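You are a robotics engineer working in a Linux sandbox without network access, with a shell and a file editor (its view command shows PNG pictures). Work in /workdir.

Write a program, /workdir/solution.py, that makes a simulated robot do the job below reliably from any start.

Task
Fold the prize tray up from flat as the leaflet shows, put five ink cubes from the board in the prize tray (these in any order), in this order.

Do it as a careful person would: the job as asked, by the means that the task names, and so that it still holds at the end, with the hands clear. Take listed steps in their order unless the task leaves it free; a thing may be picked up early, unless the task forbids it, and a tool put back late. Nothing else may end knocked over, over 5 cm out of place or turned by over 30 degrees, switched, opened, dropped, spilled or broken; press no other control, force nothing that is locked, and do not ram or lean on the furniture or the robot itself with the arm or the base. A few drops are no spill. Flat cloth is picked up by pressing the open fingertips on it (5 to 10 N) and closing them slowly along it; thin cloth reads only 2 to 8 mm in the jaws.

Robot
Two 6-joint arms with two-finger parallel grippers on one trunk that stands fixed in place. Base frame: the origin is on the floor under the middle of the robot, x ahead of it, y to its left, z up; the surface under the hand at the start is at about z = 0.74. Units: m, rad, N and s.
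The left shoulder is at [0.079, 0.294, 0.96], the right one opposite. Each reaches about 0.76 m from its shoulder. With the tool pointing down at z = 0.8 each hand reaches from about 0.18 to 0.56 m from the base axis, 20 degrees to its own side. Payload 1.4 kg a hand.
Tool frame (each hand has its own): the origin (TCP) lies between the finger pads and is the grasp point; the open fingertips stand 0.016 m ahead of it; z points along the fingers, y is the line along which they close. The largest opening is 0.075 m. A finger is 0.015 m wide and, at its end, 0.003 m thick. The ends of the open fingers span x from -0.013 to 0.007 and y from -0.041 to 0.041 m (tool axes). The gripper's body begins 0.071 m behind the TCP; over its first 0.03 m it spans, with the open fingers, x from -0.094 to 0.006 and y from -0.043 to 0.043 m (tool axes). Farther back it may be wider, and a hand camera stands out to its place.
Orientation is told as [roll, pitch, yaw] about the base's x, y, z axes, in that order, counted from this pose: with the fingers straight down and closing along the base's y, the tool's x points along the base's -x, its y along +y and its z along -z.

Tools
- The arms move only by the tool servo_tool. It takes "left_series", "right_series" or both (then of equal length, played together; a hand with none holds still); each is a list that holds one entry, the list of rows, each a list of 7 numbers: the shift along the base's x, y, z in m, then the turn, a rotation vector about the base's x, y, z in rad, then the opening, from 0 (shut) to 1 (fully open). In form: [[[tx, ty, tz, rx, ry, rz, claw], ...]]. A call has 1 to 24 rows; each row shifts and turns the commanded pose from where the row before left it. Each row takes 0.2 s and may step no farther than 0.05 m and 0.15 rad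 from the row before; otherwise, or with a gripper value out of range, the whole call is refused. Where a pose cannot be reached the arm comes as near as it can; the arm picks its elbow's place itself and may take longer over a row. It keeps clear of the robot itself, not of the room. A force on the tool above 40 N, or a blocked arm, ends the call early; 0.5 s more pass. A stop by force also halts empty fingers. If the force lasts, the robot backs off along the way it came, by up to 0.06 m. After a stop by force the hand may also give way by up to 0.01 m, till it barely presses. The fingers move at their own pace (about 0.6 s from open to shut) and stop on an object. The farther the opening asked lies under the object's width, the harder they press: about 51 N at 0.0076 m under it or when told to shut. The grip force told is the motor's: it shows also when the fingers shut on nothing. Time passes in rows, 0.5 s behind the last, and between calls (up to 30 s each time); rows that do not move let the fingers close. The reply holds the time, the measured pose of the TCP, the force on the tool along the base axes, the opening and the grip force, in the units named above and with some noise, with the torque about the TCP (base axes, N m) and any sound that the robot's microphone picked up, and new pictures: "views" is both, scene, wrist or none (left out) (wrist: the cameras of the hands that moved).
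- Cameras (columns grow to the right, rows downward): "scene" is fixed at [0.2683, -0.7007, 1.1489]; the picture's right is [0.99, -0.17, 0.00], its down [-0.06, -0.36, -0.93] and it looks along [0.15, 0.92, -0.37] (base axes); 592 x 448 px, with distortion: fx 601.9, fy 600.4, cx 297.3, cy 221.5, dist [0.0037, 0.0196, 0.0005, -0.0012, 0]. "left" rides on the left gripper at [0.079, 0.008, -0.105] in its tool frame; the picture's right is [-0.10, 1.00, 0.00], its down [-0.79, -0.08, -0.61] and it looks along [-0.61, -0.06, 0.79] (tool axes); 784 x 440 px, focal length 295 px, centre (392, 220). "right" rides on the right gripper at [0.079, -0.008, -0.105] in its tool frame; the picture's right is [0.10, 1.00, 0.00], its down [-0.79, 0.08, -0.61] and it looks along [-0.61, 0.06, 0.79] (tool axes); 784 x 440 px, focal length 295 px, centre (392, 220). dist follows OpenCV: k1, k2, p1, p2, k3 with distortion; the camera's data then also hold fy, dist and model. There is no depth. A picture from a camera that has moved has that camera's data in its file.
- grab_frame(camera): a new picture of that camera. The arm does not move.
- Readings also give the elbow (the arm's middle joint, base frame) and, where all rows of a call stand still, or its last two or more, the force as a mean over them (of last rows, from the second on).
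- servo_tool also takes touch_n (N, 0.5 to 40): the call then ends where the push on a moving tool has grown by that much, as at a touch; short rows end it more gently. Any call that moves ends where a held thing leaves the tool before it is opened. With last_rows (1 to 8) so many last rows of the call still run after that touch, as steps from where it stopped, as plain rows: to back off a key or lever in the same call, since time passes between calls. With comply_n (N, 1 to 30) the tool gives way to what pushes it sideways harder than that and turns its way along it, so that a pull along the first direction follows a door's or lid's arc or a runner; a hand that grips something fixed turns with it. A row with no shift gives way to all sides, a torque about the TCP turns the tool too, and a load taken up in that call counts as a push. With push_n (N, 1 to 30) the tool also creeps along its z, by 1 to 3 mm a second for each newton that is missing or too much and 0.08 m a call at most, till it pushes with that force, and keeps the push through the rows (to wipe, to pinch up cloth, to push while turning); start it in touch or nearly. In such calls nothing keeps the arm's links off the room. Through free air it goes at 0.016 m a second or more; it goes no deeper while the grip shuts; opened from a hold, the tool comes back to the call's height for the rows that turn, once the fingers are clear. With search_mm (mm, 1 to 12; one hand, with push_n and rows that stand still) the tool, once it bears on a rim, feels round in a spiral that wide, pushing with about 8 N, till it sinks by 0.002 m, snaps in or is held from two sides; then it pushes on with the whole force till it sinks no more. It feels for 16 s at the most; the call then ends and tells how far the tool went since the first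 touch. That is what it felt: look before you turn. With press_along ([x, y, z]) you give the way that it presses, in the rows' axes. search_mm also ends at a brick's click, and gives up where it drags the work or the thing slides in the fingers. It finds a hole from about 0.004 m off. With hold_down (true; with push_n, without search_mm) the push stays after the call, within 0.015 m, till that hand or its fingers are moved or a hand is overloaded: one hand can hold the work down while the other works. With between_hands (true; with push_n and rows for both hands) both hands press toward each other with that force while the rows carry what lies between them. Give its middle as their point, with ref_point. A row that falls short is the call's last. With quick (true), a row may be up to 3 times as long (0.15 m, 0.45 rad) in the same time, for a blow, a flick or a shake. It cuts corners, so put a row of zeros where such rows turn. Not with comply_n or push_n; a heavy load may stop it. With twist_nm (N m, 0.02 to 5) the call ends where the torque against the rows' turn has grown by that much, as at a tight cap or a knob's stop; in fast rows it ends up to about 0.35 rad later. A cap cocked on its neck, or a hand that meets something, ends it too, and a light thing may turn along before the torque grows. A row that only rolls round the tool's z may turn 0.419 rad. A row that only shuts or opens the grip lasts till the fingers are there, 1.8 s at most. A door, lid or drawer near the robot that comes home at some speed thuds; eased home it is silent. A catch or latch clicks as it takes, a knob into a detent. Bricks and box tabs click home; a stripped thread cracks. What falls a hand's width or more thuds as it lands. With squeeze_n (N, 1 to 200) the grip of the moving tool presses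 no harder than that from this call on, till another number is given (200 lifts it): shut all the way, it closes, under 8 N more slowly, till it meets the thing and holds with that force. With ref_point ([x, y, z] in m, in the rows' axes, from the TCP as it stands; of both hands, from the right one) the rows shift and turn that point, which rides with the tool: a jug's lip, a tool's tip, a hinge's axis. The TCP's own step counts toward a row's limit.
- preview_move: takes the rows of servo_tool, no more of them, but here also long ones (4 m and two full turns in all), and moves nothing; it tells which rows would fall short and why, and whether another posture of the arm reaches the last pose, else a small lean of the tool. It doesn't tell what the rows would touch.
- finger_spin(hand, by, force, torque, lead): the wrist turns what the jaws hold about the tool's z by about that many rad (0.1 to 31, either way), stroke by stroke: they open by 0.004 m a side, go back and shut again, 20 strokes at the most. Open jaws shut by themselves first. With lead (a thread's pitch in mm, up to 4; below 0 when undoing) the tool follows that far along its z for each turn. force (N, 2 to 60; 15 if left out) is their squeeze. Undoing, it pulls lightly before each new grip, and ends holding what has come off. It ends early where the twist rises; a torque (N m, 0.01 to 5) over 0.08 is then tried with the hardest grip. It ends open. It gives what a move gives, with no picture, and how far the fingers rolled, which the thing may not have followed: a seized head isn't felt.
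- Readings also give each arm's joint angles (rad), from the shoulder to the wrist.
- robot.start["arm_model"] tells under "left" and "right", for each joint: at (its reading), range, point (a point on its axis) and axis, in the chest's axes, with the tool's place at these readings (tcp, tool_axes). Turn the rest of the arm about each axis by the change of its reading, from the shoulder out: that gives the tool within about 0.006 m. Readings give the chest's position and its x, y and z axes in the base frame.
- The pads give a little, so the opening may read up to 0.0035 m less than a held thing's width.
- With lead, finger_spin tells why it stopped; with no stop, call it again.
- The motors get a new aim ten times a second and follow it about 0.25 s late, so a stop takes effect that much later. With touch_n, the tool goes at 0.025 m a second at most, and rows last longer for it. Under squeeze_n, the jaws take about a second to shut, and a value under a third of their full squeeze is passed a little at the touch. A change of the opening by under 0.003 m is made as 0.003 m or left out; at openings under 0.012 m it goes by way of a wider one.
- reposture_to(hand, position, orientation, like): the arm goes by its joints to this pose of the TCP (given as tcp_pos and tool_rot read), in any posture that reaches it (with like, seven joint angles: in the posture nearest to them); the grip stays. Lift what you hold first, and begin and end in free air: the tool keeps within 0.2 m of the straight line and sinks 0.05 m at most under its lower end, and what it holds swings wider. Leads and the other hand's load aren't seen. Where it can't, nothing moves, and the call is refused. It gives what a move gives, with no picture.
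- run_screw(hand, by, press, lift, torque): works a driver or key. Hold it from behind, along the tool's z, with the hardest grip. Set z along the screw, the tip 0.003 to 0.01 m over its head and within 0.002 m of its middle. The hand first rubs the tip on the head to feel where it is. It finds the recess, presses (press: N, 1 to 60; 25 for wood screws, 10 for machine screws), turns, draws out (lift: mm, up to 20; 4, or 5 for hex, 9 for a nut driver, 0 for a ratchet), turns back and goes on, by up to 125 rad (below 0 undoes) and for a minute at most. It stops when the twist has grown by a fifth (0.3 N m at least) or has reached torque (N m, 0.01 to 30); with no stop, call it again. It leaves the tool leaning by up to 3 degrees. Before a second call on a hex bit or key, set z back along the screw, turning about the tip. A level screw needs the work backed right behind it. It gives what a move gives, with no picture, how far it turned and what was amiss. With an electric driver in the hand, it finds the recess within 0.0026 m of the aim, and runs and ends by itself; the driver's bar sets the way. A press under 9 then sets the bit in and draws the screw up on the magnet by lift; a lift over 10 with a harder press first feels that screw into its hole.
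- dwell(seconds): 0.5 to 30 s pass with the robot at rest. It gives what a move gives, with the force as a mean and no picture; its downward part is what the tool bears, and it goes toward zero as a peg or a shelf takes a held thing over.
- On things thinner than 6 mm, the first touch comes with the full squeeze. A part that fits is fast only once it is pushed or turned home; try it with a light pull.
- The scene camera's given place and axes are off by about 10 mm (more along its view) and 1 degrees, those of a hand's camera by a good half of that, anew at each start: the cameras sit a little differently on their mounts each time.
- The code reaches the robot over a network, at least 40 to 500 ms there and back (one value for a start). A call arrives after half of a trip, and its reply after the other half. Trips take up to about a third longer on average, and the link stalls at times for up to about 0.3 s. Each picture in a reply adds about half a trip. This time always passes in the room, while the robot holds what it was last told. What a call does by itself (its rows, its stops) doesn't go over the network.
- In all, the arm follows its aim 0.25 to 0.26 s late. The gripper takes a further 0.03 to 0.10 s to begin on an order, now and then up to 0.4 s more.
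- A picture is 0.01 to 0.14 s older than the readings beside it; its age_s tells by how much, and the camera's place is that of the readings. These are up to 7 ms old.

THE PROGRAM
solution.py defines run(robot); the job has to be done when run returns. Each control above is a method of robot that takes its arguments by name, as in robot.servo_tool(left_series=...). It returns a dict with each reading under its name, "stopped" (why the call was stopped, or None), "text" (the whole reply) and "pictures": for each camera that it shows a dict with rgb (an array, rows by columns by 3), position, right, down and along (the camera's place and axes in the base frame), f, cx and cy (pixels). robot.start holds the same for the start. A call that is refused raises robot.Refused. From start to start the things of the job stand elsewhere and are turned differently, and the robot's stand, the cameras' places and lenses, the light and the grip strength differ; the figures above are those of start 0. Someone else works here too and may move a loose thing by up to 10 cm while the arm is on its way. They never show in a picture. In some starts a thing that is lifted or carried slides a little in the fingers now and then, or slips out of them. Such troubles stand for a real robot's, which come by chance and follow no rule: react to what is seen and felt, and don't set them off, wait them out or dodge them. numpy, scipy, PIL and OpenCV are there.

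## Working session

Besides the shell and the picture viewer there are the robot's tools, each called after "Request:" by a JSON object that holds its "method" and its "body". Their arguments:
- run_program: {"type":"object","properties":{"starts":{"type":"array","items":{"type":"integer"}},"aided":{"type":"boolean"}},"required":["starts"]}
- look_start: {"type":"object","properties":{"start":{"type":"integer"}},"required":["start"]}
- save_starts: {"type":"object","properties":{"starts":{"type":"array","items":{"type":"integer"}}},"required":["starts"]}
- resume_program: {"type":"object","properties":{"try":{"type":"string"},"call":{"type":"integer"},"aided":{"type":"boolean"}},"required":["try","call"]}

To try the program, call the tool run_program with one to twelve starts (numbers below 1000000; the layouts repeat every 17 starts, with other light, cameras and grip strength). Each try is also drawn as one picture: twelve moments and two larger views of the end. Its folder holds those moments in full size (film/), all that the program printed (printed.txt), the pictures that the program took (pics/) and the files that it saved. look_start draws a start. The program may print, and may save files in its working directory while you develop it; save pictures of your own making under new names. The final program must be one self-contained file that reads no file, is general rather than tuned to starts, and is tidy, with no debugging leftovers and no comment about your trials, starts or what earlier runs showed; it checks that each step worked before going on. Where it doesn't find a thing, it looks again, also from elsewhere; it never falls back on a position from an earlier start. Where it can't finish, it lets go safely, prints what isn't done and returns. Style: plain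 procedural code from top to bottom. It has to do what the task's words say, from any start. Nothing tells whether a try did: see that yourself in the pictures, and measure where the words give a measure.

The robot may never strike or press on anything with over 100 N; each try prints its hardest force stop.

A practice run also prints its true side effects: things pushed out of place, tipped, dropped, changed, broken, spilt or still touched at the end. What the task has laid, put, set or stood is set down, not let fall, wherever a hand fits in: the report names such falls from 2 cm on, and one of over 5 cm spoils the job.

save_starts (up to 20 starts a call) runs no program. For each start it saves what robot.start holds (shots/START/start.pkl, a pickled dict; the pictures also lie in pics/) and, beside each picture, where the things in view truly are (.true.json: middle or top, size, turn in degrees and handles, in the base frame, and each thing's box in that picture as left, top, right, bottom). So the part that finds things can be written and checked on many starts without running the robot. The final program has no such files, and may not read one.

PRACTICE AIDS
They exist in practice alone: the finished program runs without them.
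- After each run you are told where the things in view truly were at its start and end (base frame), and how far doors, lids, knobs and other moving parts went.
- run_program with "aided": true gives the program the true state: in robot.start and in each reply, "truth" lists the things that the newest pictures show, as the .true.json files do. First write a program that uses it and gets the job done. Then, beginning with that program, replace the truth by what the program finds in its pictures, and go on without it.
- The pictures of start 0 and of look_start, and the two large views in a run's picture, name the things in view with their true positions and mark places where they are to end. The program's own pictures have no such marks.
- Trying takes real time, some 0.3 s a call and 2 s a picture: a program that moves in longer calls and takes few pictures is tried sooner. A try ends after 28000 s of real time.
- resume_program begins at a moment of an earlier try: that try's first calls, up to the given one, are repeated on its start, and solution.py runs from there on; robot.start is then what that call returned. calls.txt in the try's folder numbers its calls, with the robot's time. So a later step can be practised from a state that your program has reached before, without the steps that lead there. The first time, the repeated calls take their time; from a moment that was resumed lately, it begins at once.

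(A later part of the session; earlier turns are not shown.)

View /workdir/v/a.png

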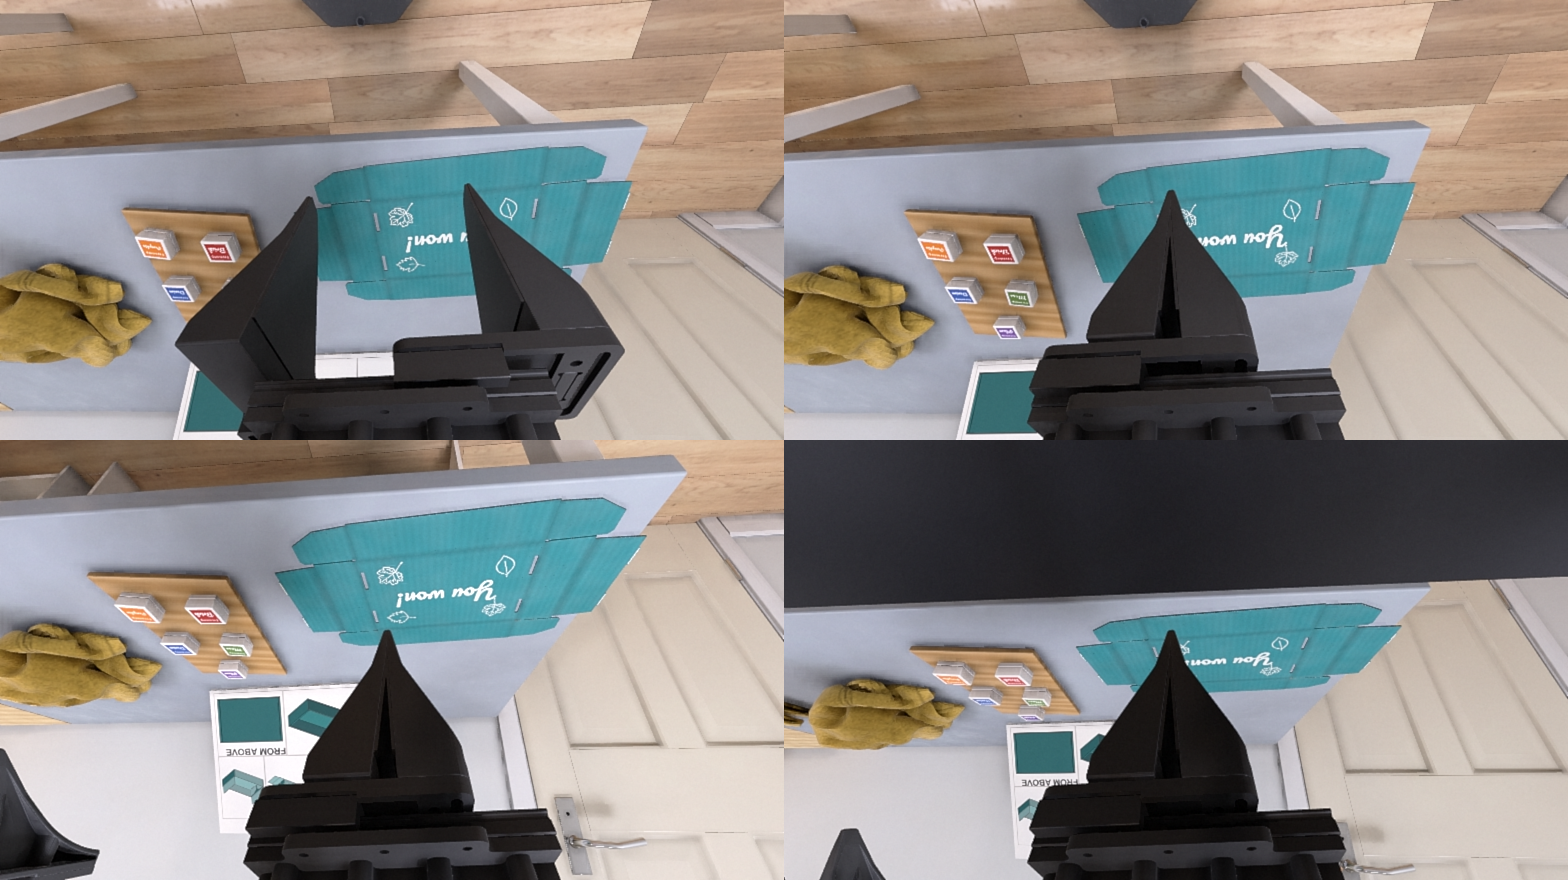

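View /workdir/v/b.png

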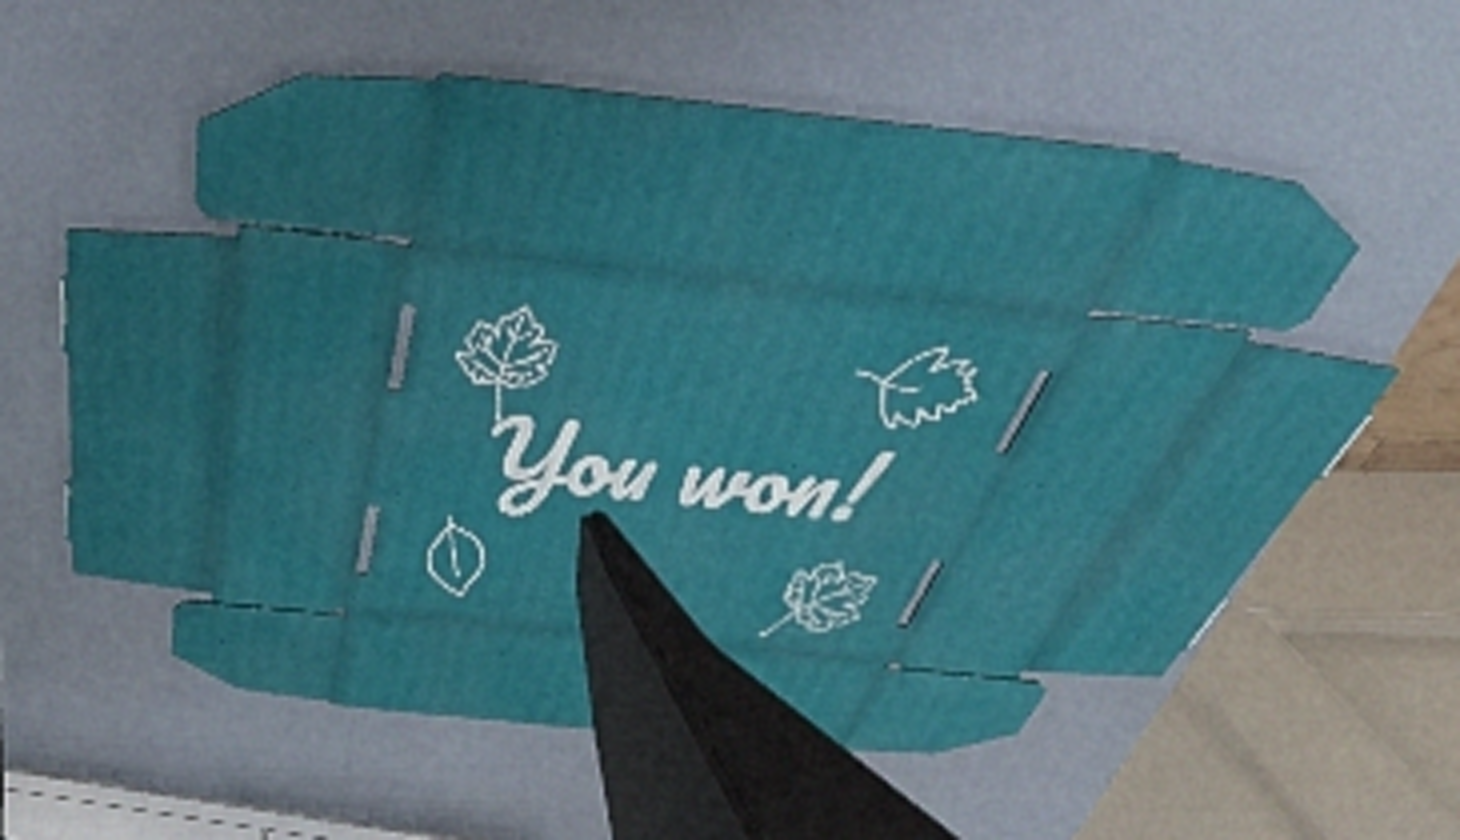

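```bash
cd /workdir; python3 - <<'E'
import pickle,cv2,numpy as np
from scipy.optimize import least_squares
from scipy.spatial.transform import Rotation as Rot
p=pickle.load(open('/workdir/shots/3/start.pkl','rb'))['pictures']['left']
px=np.array([[440,73],[1178,155],[330,703],[67,229],[74,572],[1398,366],[1163,675],[410,241],[1090,314],[345,613],[888,666]],float)
px=(px+0.5)/4-0.5+[325,60]
def model(q):
    a,b,c,d,e=q
    return np.array([[-a,b],[a,b],[-a,-b],[-c,d],[-c,-d],[c,d],[c,-d],[-0.0945,e],[0.0945,e],[-0.0945,-e],[0.0945,-e]])
K=np.array([[p['f'],0,p['cx']-.5],[0,p['f'],p['cy']-.5],[0,0,1]])
q0=[0.0935,0.108,0.187,0.061,0.064]
M=np.c_[model(q0),np.zeros(11)]
ok,rv,tv=cv2.solvePnP(M,px,K,None,flags=cv2.SOLVEPNP_IPPE)
def res(x):
    M=np.c_[model(x[6:]),np.zeros(11)]
    return (cv2.projectPoints(M,x[:3],x[3:6],K,None)[0][:,0]-px).ravel()
s=least_squares(res,np.r_[rv.ravel(),tv.ravel(),q0]); print(s.x[6:],np.abs(s.fun).max())
R=Rot.from_rotvec(s.x[:3]).as_matrix(); t=s.x[3:6]; print(-R.T@t, p['position'])
S=4
xs=(np.arange(400*S)+.5)/S-200; ys=120-(np.arange(240*S)+.5)/S
X,Y=np.meshgrid(xs/1000,ys/1000); P=np.stack([X,Y,0*X],-1)@R.T+t; uv=P@K.T; uv=(uv[...,:2]/uv[...,2:]).astype(np.float32)
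im=cv2.remap(p['rgb'][...,::-1].copy(),uv[...,0],uv[...,1],cv2.INTER_CUBIC)
for x in range(-200,201,10):
    cv2.line(im,((x+200)*S,0),((x+200)*S,20 if x%50 else 40),(0,0,255),1)
    for y in range(-120,121,10): cv2.circle(im,((x+200)*S,(120-y)*S),1 if (x%50 or y%50) else 3,(0,0,255),-1)
cv2.imwrite('v/a.png',im)
E
```

```text
[0.09425991 0.10694371 0.18731129 0.0581497  0.06461717] 0.4209138816345046
[-0.13241439  0.18241786  0.31651016] [0.1892 0.0581 1.0586]
```

View /workdir/v/a.png

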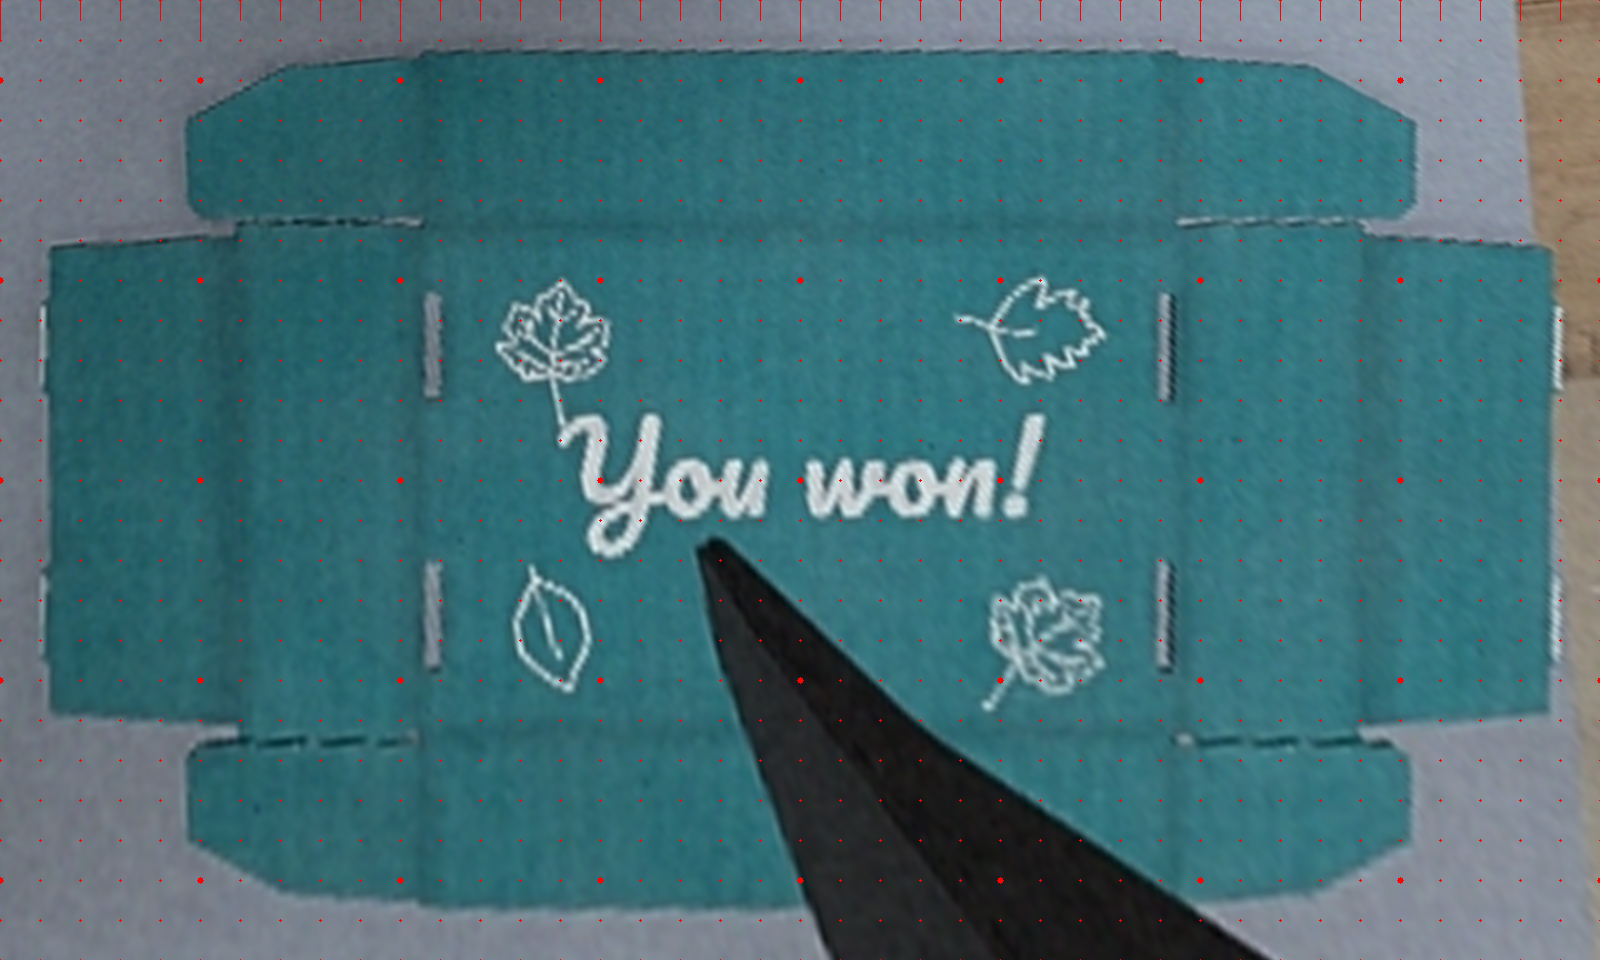

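```bash
cd /workdir; python3 - <<'E'
import pickle,cv2,numpy as np
from scipy.spatial.transform import Rotation as Rot
out=[]
for i,h in[(15,'right'),(0,'right')]:
    s=pickle.load(open(f'/workdir/shots/{i}/start.pkl','rb')); p=s['pictures']['scene']
    R=Rot.from_euler('xyz',s[h+'_tool_rot']).as_matrix()@np.diag([-1,1,-1.]); t=np.array(s[h+'_tcp_pos'])
    def pr(q):
        w=t+R@q-p['position']; return np.array([p['cx']+p['f']*(w@p['right'])/(w@p['along']),p['cy']+p['f']*(w@p['down'])/(w@p['along'])])
    c=pr(np.array([-0.03,0.0375*-1,-0.04])).astype(int); S=4
    im=cv2.resize((255*(p['rgb'][...,::-1]/255.)**0.5).astype(np.uint8),None,fx=S,fy=S,interpolation=cv2.INTER_CUBIC)
    for x in range(-100,11,10):
        for z in range(-100,21,10):
            cv2.circle(im,tuple((pr(np.array([x,-37.5,z])/1000)*S).astype(int)),4 if x==0 and z==0 else 2,(0,0,255),-1)
    im=cv2.copyMakeBorder(im,500,500,500,500,0)
    out.append(im[500+c[1]*S-420:500+c[1]*S+380,500+c[0]*S-400:500+c[0]*S+400])
cv2.imwrite('v/a.png',np.hstack(out))
E
```

```text
(no output)
```

View /workdir/v/a.png

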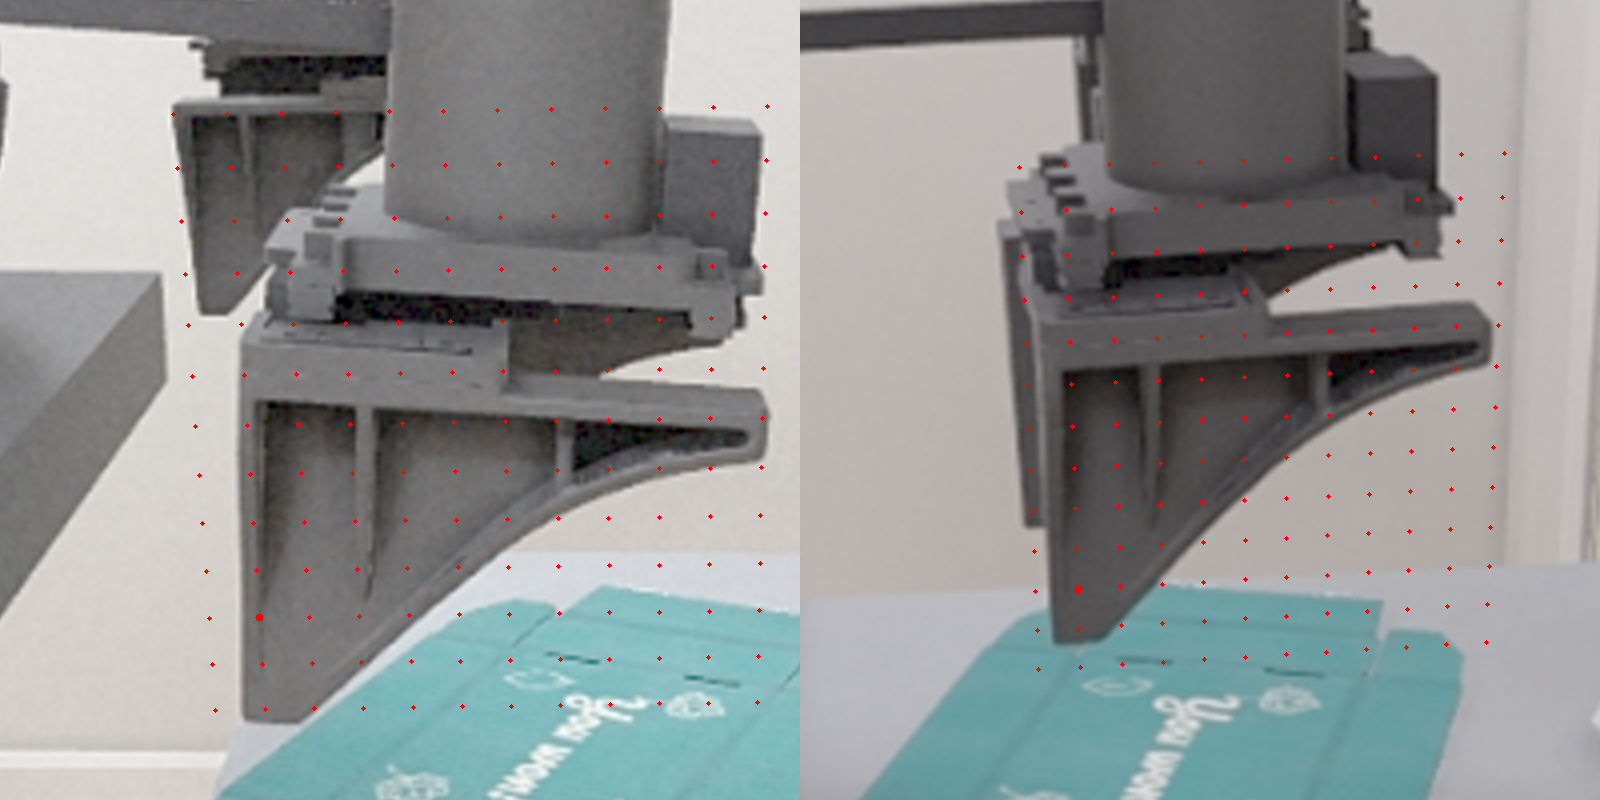

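```bash
cd /workdir; cat > kin.py <<'E'
import numpy as np
from scipy.spatial.transform import Rotation as Rot
R0 = np.diag([-1.0, 1.0, -1.0])
def rv(v): return Rot.from_rotvec(v).as_matrix()
def logr(R): return Rot.from_matrix(R).as_rotvec()
def axrot(a, t):
    K = np.array([[0, -a[2], a[1]], [a[2], 0, -a[0]], [-a[1], a[0], 0]])
    return np.eye(3) + np.sin(t) * K + (1 - np.cos(t)) * K @ K
J = [0, 1, 3, 4, 5, 6]
class Arm:
    def __init__(s, start, h):
        m = start['arm_model'][h]
        s.q0 = np.array(m['at'])[J]; s.rng = np.array(m['range'])[J]
        s.pt = np.array(m['point'])[J] + start['chest position']
        s.ax = np.array(m['axis'])[J]; s.ax /= np.linalg.norm(s.ax, axis=1)[:, None]
        s.p = np.array(m['tcp']) + start['chest position']; s.R = np.array(m['tool_axes']).T
    def fk(s, q):
        R = np.eye(3); t = np.zeros(3); P = []; A = []
        for i in range(6):
            P.append(R @ s.pt[i] + t); A.append(R @ s.ax[i])
            Ri = axrot(s.ax[i], q[i] - s.q0[i]); t = t + R @ (s.pt[i] - Ri @ s.pt[i]); R = R @ Ri
        return R @ s.p + t, R @ s.R, np.array(P), np.array(A)
    def ik(s, p, R, q=None):
        q = (s.q0 if q is None else q).copy()
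        for it in range(60):
            pp, RR, P, A = s.fk(q)
            e = np.r_[p - pp, 0.3 * logr(R @ RR.T)]
            if np.linalg.norm(e) < 1e-4: break
            Jm = np.vstack([np.cross(A, pp - P).T, 0.3 * A.T])
            d = np.linalg.solve(Jm.T @ Jm + 1e-4 * np.eye(6), Jm.T @ e)
            q = q + d * min(1, 0.4 / np.abs(d).max())
        margin = np.minimum(q - s.rng[:, 0], s.rng[:, 1] - q)
        return q, np.linalg.norm(e), margin
def ori(yaw, fwd=0.0, side=0.0):
    """degrees: yaw about z; fwd > 0 fingers point away from the camera side; side > 0 fingers point to the tool's +y."""
    return rv([0, 0, np.radians(yaw)]) @ rv([0, -np.radians(fwd), 0]) @ rv([np.radians(side), 0, 0]) @ R0
E
python3 - <<'E'
import pickle
from kin import *
s=pickle.load(open('shots/3/start.pkl','rb'))
L=Arm(s,'left');Rr=Arm(s,'right')
np.set_printoptions(precision=2,suppress=True,linewidth=200)
for nm,A,o in [('L',L,(0,0,0)),('L',L,(-90,0,0)),('L',L,(-90,25,0)),('L',L,(0,0,-30)),('R',Rr,(0,0,0)),('R',Rr,(90,0,0)),('R',Rr,(90,25,0)),('R',Rr,(0,0,30)),('R',Rr,(50,30,0))]:
    print(nm,o)
    for x in [0.6,0.5,0.4,0.3,0.22]:
        row=''
        for y in np.arange(0.5,-0.36,-0.05):
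            ok=True
            for z in (0.757,0.86):
                q,e,m=A.ik(np.array([x,y,z]),ori(*o)); ok&= e<1e-3 and m.min()>0.02
            row+='#' if ok else '.'
        print('  ',x,row)
E
```

```text
L (0, 0, 0)
   0.6 ..................
   0.5 .#######..........
   0.4 ###########.......
   0.3 #############.....
   0.22 ##############....
L (-90, 0, 0)
   0.6 ..................
   0.5 #########.........
   0.4 ###########.......
   0.3 .############.....
   0.22 ..###########.....
L (-90, 25, 0)
   0.6 ..................
   0.5 .##########.......
   0.4 ..############....
   0.3 ...############...
   0.22 ....############..
L (0, 0, -30)
   0.6 ..................
   0.5 ....#######.......
   0.4 .#############....
   0.3 ################..
   0.22 #################.
R (0, 0, 0)
   0.6 ..................
   0.5 .............#####
   0.4 ..........########
   0.3 ........##########
   0.22 .......###########
R (90, 0, 0)
   0.6 ..................
   0.5 ............######
   0.4 ..........########
   0.3 ........##########
   0.22 ........##########
R (90, 25, 0)
   0.6 ..................
   0.5 ..........########
   0.4 .......###########
   0.3 ......############
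   0.22 .....############.
R (0, 0, 30)
   0.6 ..................
   0.5 ..........#######.
   0.4 .......###########
   0.3 .....#############
   0.22 ....##############
R (50, 30, 0)
   0.6 ............######
   0.5 ........##########
   0.4 .......###########
   0.3 ......############
   0.22 .....##########.##
```

```bash
cd /workdir; cat > lib1.py <<'E'
import pickle, time, cv2
LOG = []
class S: pass
G = S()
def rot_of(r, h): return Rot.from_euler('xyz', r[h + '_tool_rot']).as_matrix() @ R0
def pos_of(r, h): return np.array(r[h + '_tcp_pos'], float)
def rec(r, tag=''):
    d = {k: v for k, v in r.items() if k not in ('arm_model',)}; d['tag'] = tag
    LOG.append(d); G.r = r
    return r
def dump(): pickle.dump(LOG, open('log.pkl', 'wb'))
def init(robot):
    G.robot = robot; r = rec(robot.start)
    G.cmd = {h: [pos_of(r, h), rot_of(r, h), r[h + '_width'] / 0.075] for h in ('left', 'right')}
def tr():
    T = {t['name']: t for t in G.r.get('truth', [])}
    s = ''
    if 'prize tray' in T: s += '%s %s t%s ' % (T['prize tray']['centre'], T['prize tray']['yaw'], T['prize tray']['tilt'])
    for k, t in sorted(T.items()):
        if 'now' in t and abs(t['now']) > 0.5: s += ''.join(w[0] for w in k.split()[2:]) + ':%.0f ' % t['now']
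    return s
def tray():
    t = [t for t in G.r['truth'] if t['name'] == 'prize tray'][0]
    a = np.radians((t['yaw'] + 180) % 180)
    return np.array(t['centre'][:2] + [0.74]), rv([0, 0, a - np.pi / 2])
def path(h, way, step=0.03, turn=0.1, tag='', **k):
    """way: list of (pos, R, opening)"""
    p, R, o = G.cmd[h]; rows = []; poses = []
    for p1, R1, o1 in way:
        p1 = p if p1 is None else np.array(p1, float); R1 = R if R1 is None else R1; o1 = o if o1 is None else o1
        w = logr(R1 @ R.T); n = int(max(1, np.ceil(np.linalg.norm(p1 - p) / step), np.ceil(np.linalg.norm(w) / turn)))
        for i in range(n):
            rows.append([*((p1 - p) / n), *(w / n), float(np.clip(o + (o1 - o) * (i + 1) / n, 0, 1))])
        p, R, o = p1, R1, o1
    views = k.pop('views', None)
    for i in range(0, len(rows), 24):
        kk = dict(k)
        if views and i + 24 >= len(rows): kk['views'] = views
        r = rec(G.robot.servo_tool(**{h + '_series': [[[float(x) for x in row] for row in rows[i:i + 24]]]}, **kk), tag)
        short = 'out of reach' in r['text']
        if r['stopped'] or short: break
    G.cmd[h] = [p, R, o]
    if r['stopped'] or short or 'push_n' in k: G.cmd[h] = [pos_of(r, h), rot_of(r, h), o]
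    print(len(LOG) - 1, tag, h[0], 'err', ((pos_of(r, h) - p) * 1000).round(1), np.degrees(logr(rot_of(r, h) @ R.T)).round(1), 'z', r[h + '_tcp_pos'][2], 'F', r[h + '_wrist_force'], 'w', r[h + '_width'], r['stopped'] or '', 'SHORT' if short else '', r.get('sound', ''), '|', tr())
    if short: print('    ', [l for l in r['text'].split('\n') if 'reach' in l])
    return r
def go(h, p=None, R=None, o=None, **k): return path(h, [(p, R, o)], **k)
def tip(p, R, off): return np.array(p) - R @ np.array(off)
E
cat kin.py lib1.py > solution.py; cat >> solution.py <<'E'
def run(robot):
    init(robot)
    c, T = tray()
    W = lambda x, y, z: c + T @ np.array([x, y, z]) / 1000
    Rr = T @ ori(60, 25); Rl = T @ ori(-90, 10, 10)
    go('left', tip(W(-100, 80, 150), Rl, [0, -0.0375, 0.016]), Rl, 1, views='both')
    go('right', tip(W(0, -65, 100), Rr, [0, 0, 0.016]), Rr, 0)
    go('right', tip(W(0, -65, 30), Rr, [0, 0, 0.016]), Rr, 0, views='both')
    for z in (20, 15, 10, 6, 2, -2, -6, -10, -14):
        go('right', tip(W(0, -65, z), Rr, [0, 0, 0.016]), tag='pin%d' % z)
    off = [0.006, -0.0375, 0.016]
    go('left', tip(W(-125, 55, 30), Rl, off), views='both')
    for z in (15, 10, 6, 2, -2, -6):
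        go('left', tip(W(-125, 55, z), Rl, off), tag='down%d' % z)
    go('left', tip(W(-100, 55, -4), Rl, off), step=0.004, tag='in', views='both')
    for a in (5, 10, 20, 30, 45):
        t = np.radians(a)
        go('left', tip(W(-63 - 36 * np.cos(t), 55, 36 * np.sin(t)), Rl, off), step=0.004, tag='arc%d' % a, views='both' if a in (20, 45) else None)
    for x, z in ((-75, 25), (-63, 25), (-90, 25), (-100, 25), (-55, 25), (-45, 22), (-100, 25)):
        go('left', tip(W(x, 55, z), Rl, off), step=0.004, tag='x%d' % x)
    go('left', tip(W(-100, 55, 100), Rl, off), views='both')
    robot.dwell(seconds=10); go('left', tag='later')
    dump()
E
```

```text
(no output)
```

Request:
{"method": "run_program", "body": {"starts": [3], "aided": true}}

```text
start 3: the program ran to its end; ended at 59 s after 35 calls; force stops 0; side effects: prize tray is still touched; picture: runs/003_start3/film.png
truly, at the start (base frame, m): prize tray middle [0.371, 0.154, 0.741], turned 85.0 degrees; ink cube middle [0.402, -0.154, 0.76], turned 73.0 degrees; prize tray inside top [0.367, 0.154, 0.742], turned 85.0 degrees; ink cube middle [0.308, -0.213, 0.76], turned 74.0 degrees; ink cube middle [0.324, -0.137, 0.76], turned 80.0 degrees; ink cube middle [0.238, -0.158, 0.76], turned 82.0 degrees; ink cube middle [0.386, -0.23, 0.76], turned 81.0 degrees; prize tray left back ear middle [0.276, 0.041, 0.741], turned to 0.0 degrees (shut 90.0, open 0.0); board middle [0.316, -0.175, 0.745], turned 78.0 degrees; prize tray left outer wall middle [0.36, 0.036, 0.741], turned to 0.0 degrees (shut 90.0, open 0.0); prize tray left wall top middle [0.358, 0.012, 0.741], turned to 0.0 degrees (shut 90.0, open 0.0); prize tray left inner wall middle [0.356, -0.012, 0.741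], turned to 0.0 degrees (shut 90.0, open 0.0); prize tray back wall middle [0.286, 0.162, 0.741], turned to 0.0 degrees (shut 90.0, open 0.0); leaf-stamped t-shirt middle [0.398, -0.406, 0.77], its own corners (two of the hem, then the upper outer ends) [[0.417, -0.358, 0.742], [0.412, -0.423, 0.741], [0.415, -0.49, 0.741], [0.359, -0.344, 0.741]], the middle of its top edge [0.387, -0.459, 0.767], 21% lying open; prize tray left front ear middle [0.443, 0.026, 0.741], turned to 0.0 degrees (shut 90.0, open 0.0); prize tray front wall middle [0.456, 0.146, 0.741], turned to 0.0 degrees (shut 90.0, open 0.0)
truly, at the end (base frame, m): prize tray middle [0.381, 0.155, 0.741], turned 85.0 degrees; ink cube middle [0.402, -0.154, 0.76], turned 73.0 degrees; prize tray inside top [0.377, 0.155, 0.742], turned 85.0 degrees; ink cube middle [0.308, -0.213, 0.76], turned 74.0 degrees; ink cube middle [0.324, -0.137, 0.76], turned 80.0 degrees; ink cube middle [0.238, -0.158, 0.76], turned 82.0 degrees; ink cube middle [0.386, -0.23, 0.76], turned 81.0 degrees; prize tray left outer wall middle [0.371, 0.038, 0.741], turned to 0.0 degrees (shut 90.0, open 0.0); prize tray left wall top middle [0.369, 0.013, 0.741], turned to -0.0 degrees (shut 90.0, open 0.0); prize tray left front ear middle [0.454, 0.027, 0.741], turned to 0.0 degrees (shut 90.0, open 0.0); prize tray left inner wall middle [0.367, -0.01, 0.741], turned to -0.0 degrees (shut 90.0, open 0.0); prize tray left back ear middle [0.287, 0.042, 0.741], turned to 0.0 degrees (shut 90.0, open 0.0); prize tray front wall middle [0.467, 0.148, 0.741], turned to 0.1 degrees (shut 90.0, open 0.0); prize tray back wall middle [0.296, 0.163, 0.741], turned to 0.1 degrees (shut 90.0, open 0.0); prize tray right back ear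 middle [0.308, 0.283, 0.741], turned to 0.2 degrees (shut 90.0, open 0.0); prize tray right outer wall middle [0.392, 0.273, 0.741], turned to 0.1 degrees (shut 90.0, open 0.0)
truly, parts that move: prize tray left back ear turns from 90 (shut) to 0 (open) degrees: 0 at the start, 0 to 0 on the way, 0 at the end; prize tray left outer wall turns from 90 (shut) to 0 (open) degrees: 0 at the start, 0 to 0 on the way, 0 at the end; prize tray left wall top turns from 90 (shut) to 0 (open) degrees: 0 at the start, 0 to 0 on the way, -0 at the end; prize tray left inner wall turns from 90 (shut) to 0 (open) degrees: 0 at the start, 0 to 0 on the way, -0 at the end; prize tray back wall turns from 90 (shut) to 0 (open) degrees: 0 at the start, 0 to 0.1 on the way, 0.1 at the end; prize tray left front ear turns from 90 (shut) to 0 (open) degrees: 0 at the start, 0 to 0 on the way, 0 at the end; prize tray front wall turns from 90 (shut) to 0 (open) degrees: 0 at the start, 0 to 0.1 on the way, 0.1 at the end; prize tray right back ear turns from 90 (shut) to 0 (open) degrees: 0 at the start, 0 to 0.2 on the way, 0.2 at the end
5    | [0.371, 0.155, 0.741] 85.0 t0 
16 down6 l err [ 2.2 -1.3  3.7] [-0.5 -0.4 -0. ] z 0.7727 F [0.4, 0.4, 2.6] w 0.075    | [0.371, 0.155, 0.741] 85.0 t0 
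17 down2 l err [ 2.1 -1.3  3.7] [-0.6 -0.1 -0.1] z 0.7687 F [0.4, -0.3, 2.3] w 0.075    | [0.371, 0.155, 0.741] 85.0 t0 
18 down-2 l err [ 2.3 -1.8  3.5] [-0.5 -0.3 -0. ] z 0.7645 F [0.4, -0.3, 2.5] w 0.075    | [0.371, 0.155, 0.741] 85.0 t0 
19 down-6 l err [ 2.2 -1.6  4.1] [-0.5 -0.3 -0.1] z 0.7611 F [0.3, 0.5, 4.7] w 0.075    | [0.371, 0.155, 0.741] 85.0 t0 
20 in l err [-20.1   1.7   0. ] [-0.2  3.9  0.6] z 0.759 F [-6.1, -0.2, 9.2] w 0.075    | [0.371, 0.155, 0.741] 85.0 t0 
21 arc5 l err [-9.5  1.6 -3.7] [0.1 1.9 0.2] z 0.7624 F [-0.9, -0.6, -1.6] w 0.075    | [0.371, 0.155, 0.741] 85.0 t0 
22 arc10 l err [-4.6  0.6 -3.5] [-0.2  0.8  0. ] z 0.7657 F [-0.9, 0.2, -2.0] w 0.075    | [0.371, 0.155, 0.741] 85.0 t0 
23 arc20 l err [-3.6 -0.  -3.5] [-0.3  0.5  0.1] z 0.7718 F [-1.0, -0.4, -2.2] w 0.075    | [0.371, 0.155, 0.741] 85.0 t0 
24 arc30 l err [-4.5  0.3 -4.1] [-0.1  0.7  0. ] z 0.7769 F [-0.8, -0.3, -2.2] w 0.075    | [0.371, 0.155, 0.741] 85.0 t0 
25 arc45 l err [-11.9   2.6  -6. ] [0.6 2.4 0.1] z 0.7824 F [-1.9, 0.1, -3.5] w 0.075    | [0.372, 0.155, 0.741] 85.0 t0 
26 x-75 l err [-17.1   5.   -2.7] [ 1.   2.7 -0.6] z 0.7853 F [-6.4, 0.6, -0.7] w 0.0747    | [0.377, 0.156, 0.741] 85.0 t0 
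27 x-63 l err [-22.8   6.5  -3.3] [ 1.2  3.9 -0.8] z 0.7847 F [-10.4, 3.6, 3.1] w 0.0744    | [0.38, 0.155, 0.741] 85.0 t0 
28 x-90 l err [ 0.8 -0.  -1.3] [-0.2  0.4 -0.1] z 0.7867 F [2.2, -0.8, -1.0] w 0.075    | [0.38, 0.155, 0.741] 85.0 t0 
29 x-100 l err [ 1.3 -1.  -0.1] [-0.2  0.3 -0.1] z 0.7879 F [3.2, -0.5, -1.0] w 0.075    | [0.381, 0.155, 0.741] 85.0 t0 
30 x-55 l err [-8.3  1.4  2.8] [ 0.1  1.  -0.4] z 0.7908 F [-7.6, 2.9, 5.0] w 0.0747    | [0.381, 0.155, 0.741] 85.0 t0 
31 x-45 l err [-11.2  -0.    5.7] [-0.7  1.3 -1.2] z 0.7907 F [-11.3, 4.0, 8.2] w 0.0744    | [0.381, 0.155, 0.741] 85.0 t0 
32 x-100 l err [21.8 -3.2 -1. ] [-0.4 -0.3 -0.1] z 0.787 F [2.7, -0.9, -0.5] w 0.075  SHORT  | [0.381, 0.155, 0.741] 85.0 t0 
     ['left hand out of reach, approached as far as the arm can: row 11 (row 11: the arm would meet the other arm; short by 0.004 m and 0.0 rad)']
33  l err [-5.4  3.8 -3.8] [ 0.2  0.6 -0.1] z 0.8592 F [-0.2, 1.6, -3.0] w 0.075    | [0.381, 0.155, 0.741] 85.0 t0 
34 later l err [-5.1  3.3 -3.3] [ 0.2  0.5 -0.1] z 0.8597 F [0.6, 1.5, -1.3] w 0.075    | [0.381, 0.155, 0.741] 85.0 t0
```

```bash
cd /workdir; cut -c1-130 runs/003_start3/printed.txt | head -16; cat > show.py <<'E'
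import sys,glob,cv2,numpy as np
# show.py run cam[,cam] [first last] -> v/a.png
run=glob.glob('/workdir/runs/'+sys.argv[1]+'*')[0]; cams=sys.argv[2].split(',')
sel=[int(a) for a in sys.argv[3].split(',')] if len(sys.argv)>3 and sys.argv[3]!='all' else None
cols=int(sys.argv[4]) if len(sys.argv)>4 else 3
ims=[]
for f in sorted(glob.glob(run+'/pics/*.png')):
    n,c=f.split('/')[-1][:-4].split('_')[:2]
    if c in cams and (sel is None or int(n) in sel):
        im=cv2.imread(f); im=(255*(im/255.)**0.8).astype(np.uint8)
        if im.shape[1]!=784: im=cv2.copyMakeBorder(im[:440],0,max(0,440-im.shape[0]),0,784-im.shape[1],0)
        cv2.putText(im,n+c,(5,20),0,0.7,(0,0,255),2); ims.append(im)
while len(ims)%cols: ims.append(ims[0]*0)
im=np.vstack([np.hstack(ims[i:i+cols]) for i in range(0,len(ims),cols)])
s=min(1,1600/im.shape[1],1600/im.shape[0])
cv2.imwrite('/workdir/v/a.png',cv2.resize(im,None,fx=s,fy=s,interpolation=cv2.INTER_AREA))
E
python3 show.py 003 left,scene all 4
```

```text
1  l err [ 1.7 -0.4  0.5] [0.3 0.  0.3] z 0.9124 F [2.9, -2.9, 0.4] w 0.075    | [0.371, 0.154, 0.741] 85.0 t0 
2  r err [ 0.3 -4.3  2.3] [-0.3  0.1 -0.7] z 0.8568 F [-5.0, -6.4, -0.3] w 0.0    | [0.371, 0.154, 0.741] 85.0 t0 
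3  r err [4.3 2.8 8. ] [ 0.4 -0.6 -0.6] z 0.7925 F [0.0, 0.3, 2.4] w 0.0    | [0.371, 0.154, 0.741] 85.0 t0 
4 pin20 r err [2.8 1.6 6.6] [ 0.2 -0.3 -0.5] z 0.7811 F [-1.3, -2.8, 2.2] w 0.0    | [0.371, 0.154, 0.741] 85.0 t0 
5 pin15 r err [2.7 1.8 6.3] [ 0.4 -0.5 -0.5] z 0.7758 F [2.2, 2.4, 0.3] w 0.0    | [0.371, 0.154, 0.741] 85.0 t0 
6 pin10 r err [3.  2.1 7.5] [ 0.5 -0.5 -0.5] z 0.772 F [0.8, 0.0, 1.9] w 0.0    | [0.371, 0.154, 0.741] 85.0 t0 
7 pin6 r err [2.7 2.4 7.6] [ 0.5 -0.5 -0.5] z 0.7681 F [-1.4, -3.1, 2.7] w 0.0    | [0.371, 0.154, 0.741] 85.0 t0 
8 pin2 r err [2.8 1.6 7.4] [ 0.3 -0.4 -0.4] z 0.7639 F [0.7, -0.6, 2.0] w 0.0    | [0.371, 0.154, 0.741] 85.0 t0 
9 pin-2 r err [ 2.8  1.7 11.1] [ 0.4 -0.5 -0.4] z 0.7636 F [0.0, 0.5, 3.5] w 0.0    | [0.371, 0.154, 0.741] 85.0 t0 
10 pin-6 r err [ 3.1  1.8 14.8] [ 0.4 -0.5 -0.4] z 0.7633 F [-0.6, -1.1, 4.6] w 0.0    | [0.371, 0.154, 0.741] 85.0 t0 
11 pin-10 r err [ 3.2  2.  18.5] [ 0.4 -0.6 -0.4] z 0.763 F [-1.0, -1.7, 6.8] w 0.0    | [0.371, 0.154, 0.741] 85.0 t0 
12 pin-14 r err [ 3.1  2.3 22.2] [ 0.4 -0.6 -0.4] z 0.7627 F [-1.0, -1.8, 8.1] w 0.0    | [0.371, 0.154, 0.741] 85.0 t0 
13  l err [ 2.8 -0.5  2.6] [-0.5 -0.4 -0. ] z 0.7956 F [0.9, 0.9, 2.5] w 0.075    | [0.371, 0.154, 0.741] 85.0 t0 
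14 down15 l err [ 1.9 -0.9  3.6] [-0.5 -0.3 -0.1] z 0.7816 F [1.0, 1.1, 0.6] w 0.075    | [0.371, 0.155, 0.741] 85.0 t0 
15 down10 l err [ 2.6 -1.5  3. ] [-0.5 -0.4 -0. ] z 0.776 F [-0.6, 2.3, 2.8] w 0.075    | [0.371, 0.155, 0.741] 85.0 t0 
16 down6 l err [ 2.2 -1.3  3.7] [-0.5 -0.4 -0. ] z 0.7727 F [0.4, 0.4, 2.6] w 0.075    | [0.371, 0.155, 0.741] 85.0 t0 
```

View /workdir/v/a.png

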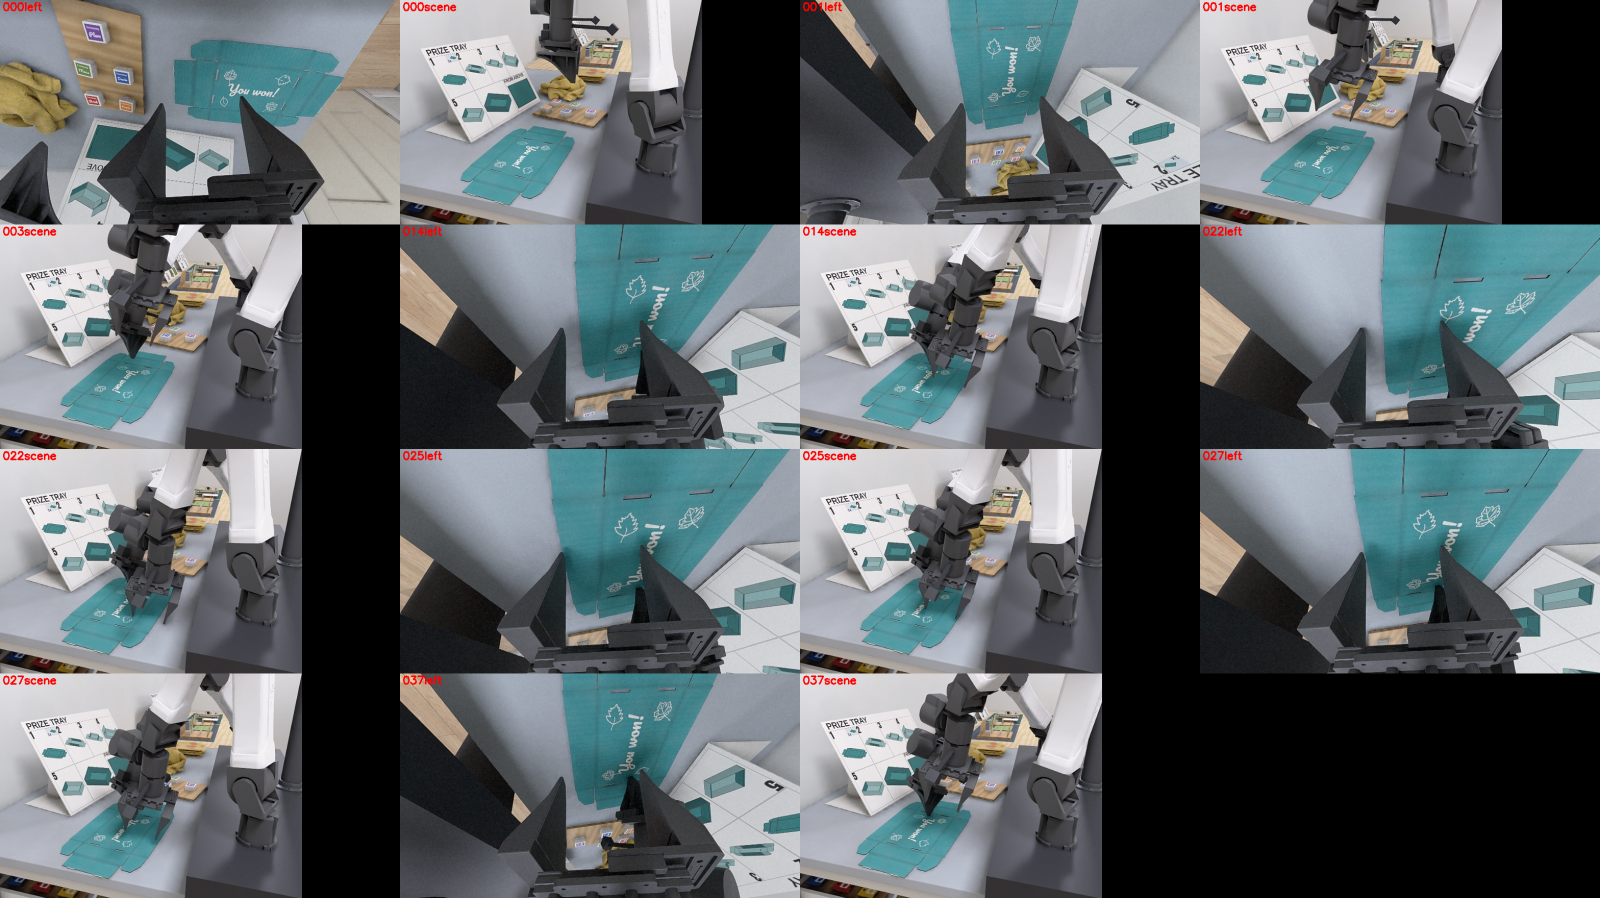

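```bash
cd /workdir
python3 - <<'E'
import pickle,cv2,numpy as np
out=[]
for i,h in[(3,'left'),(1,'left'),(6,'right')]:
    s=pickle.load(open(f'/workdir/shots/{i}/start.pkl','rb')); p=s['pictures'][h]
    from kin import *
    R=Rot.from_euler('xyz',s[h+'_tool_rot']).as_matrix()@R0; t=np.array(s[h+'_tcp_pos'])
    print(h,R.T@(p['position']-t),R.T@p['right'],R.T@p['down'],R.T@p['along'])
    im=(255*(p['rgb'][...,::-1]/255.)**0.5).astype(np.uint8)
    out.append(cv2.resize(im[170:300,230:560],None,fx=4,fy=4,interpolation=cv2.INTER_CUBIC))
cv2.imwrite('v/a.png',np.vstack(out))
E
```

```text
left [ 0.07864099  0.00741106 -0.10495242] [-9.92467981e-02  9.95055249e-01 -6.43119505e-04] [-0.7869852  -0.07886977 -0.61193318] [-0.60888264 -0.06018485  0.79088678]
left [ 0.07934261  0.00703875 -0.10500913] [-9.61370176e-02  9.95431394e-01 -1.51024013e-04] [-0.78756631 -0.07615117 -0.61141577] [-0.60865073 -0.05865263  0.7913442 ]
right [ 0.0790215  -0.0078412  -0.10473552] [ 0.09682902  0.99530223 -0.00117466] [-0.78697437  0.07592755 -0.61232387] [-0.60943119  0.06019135  0.7906007 ]
```

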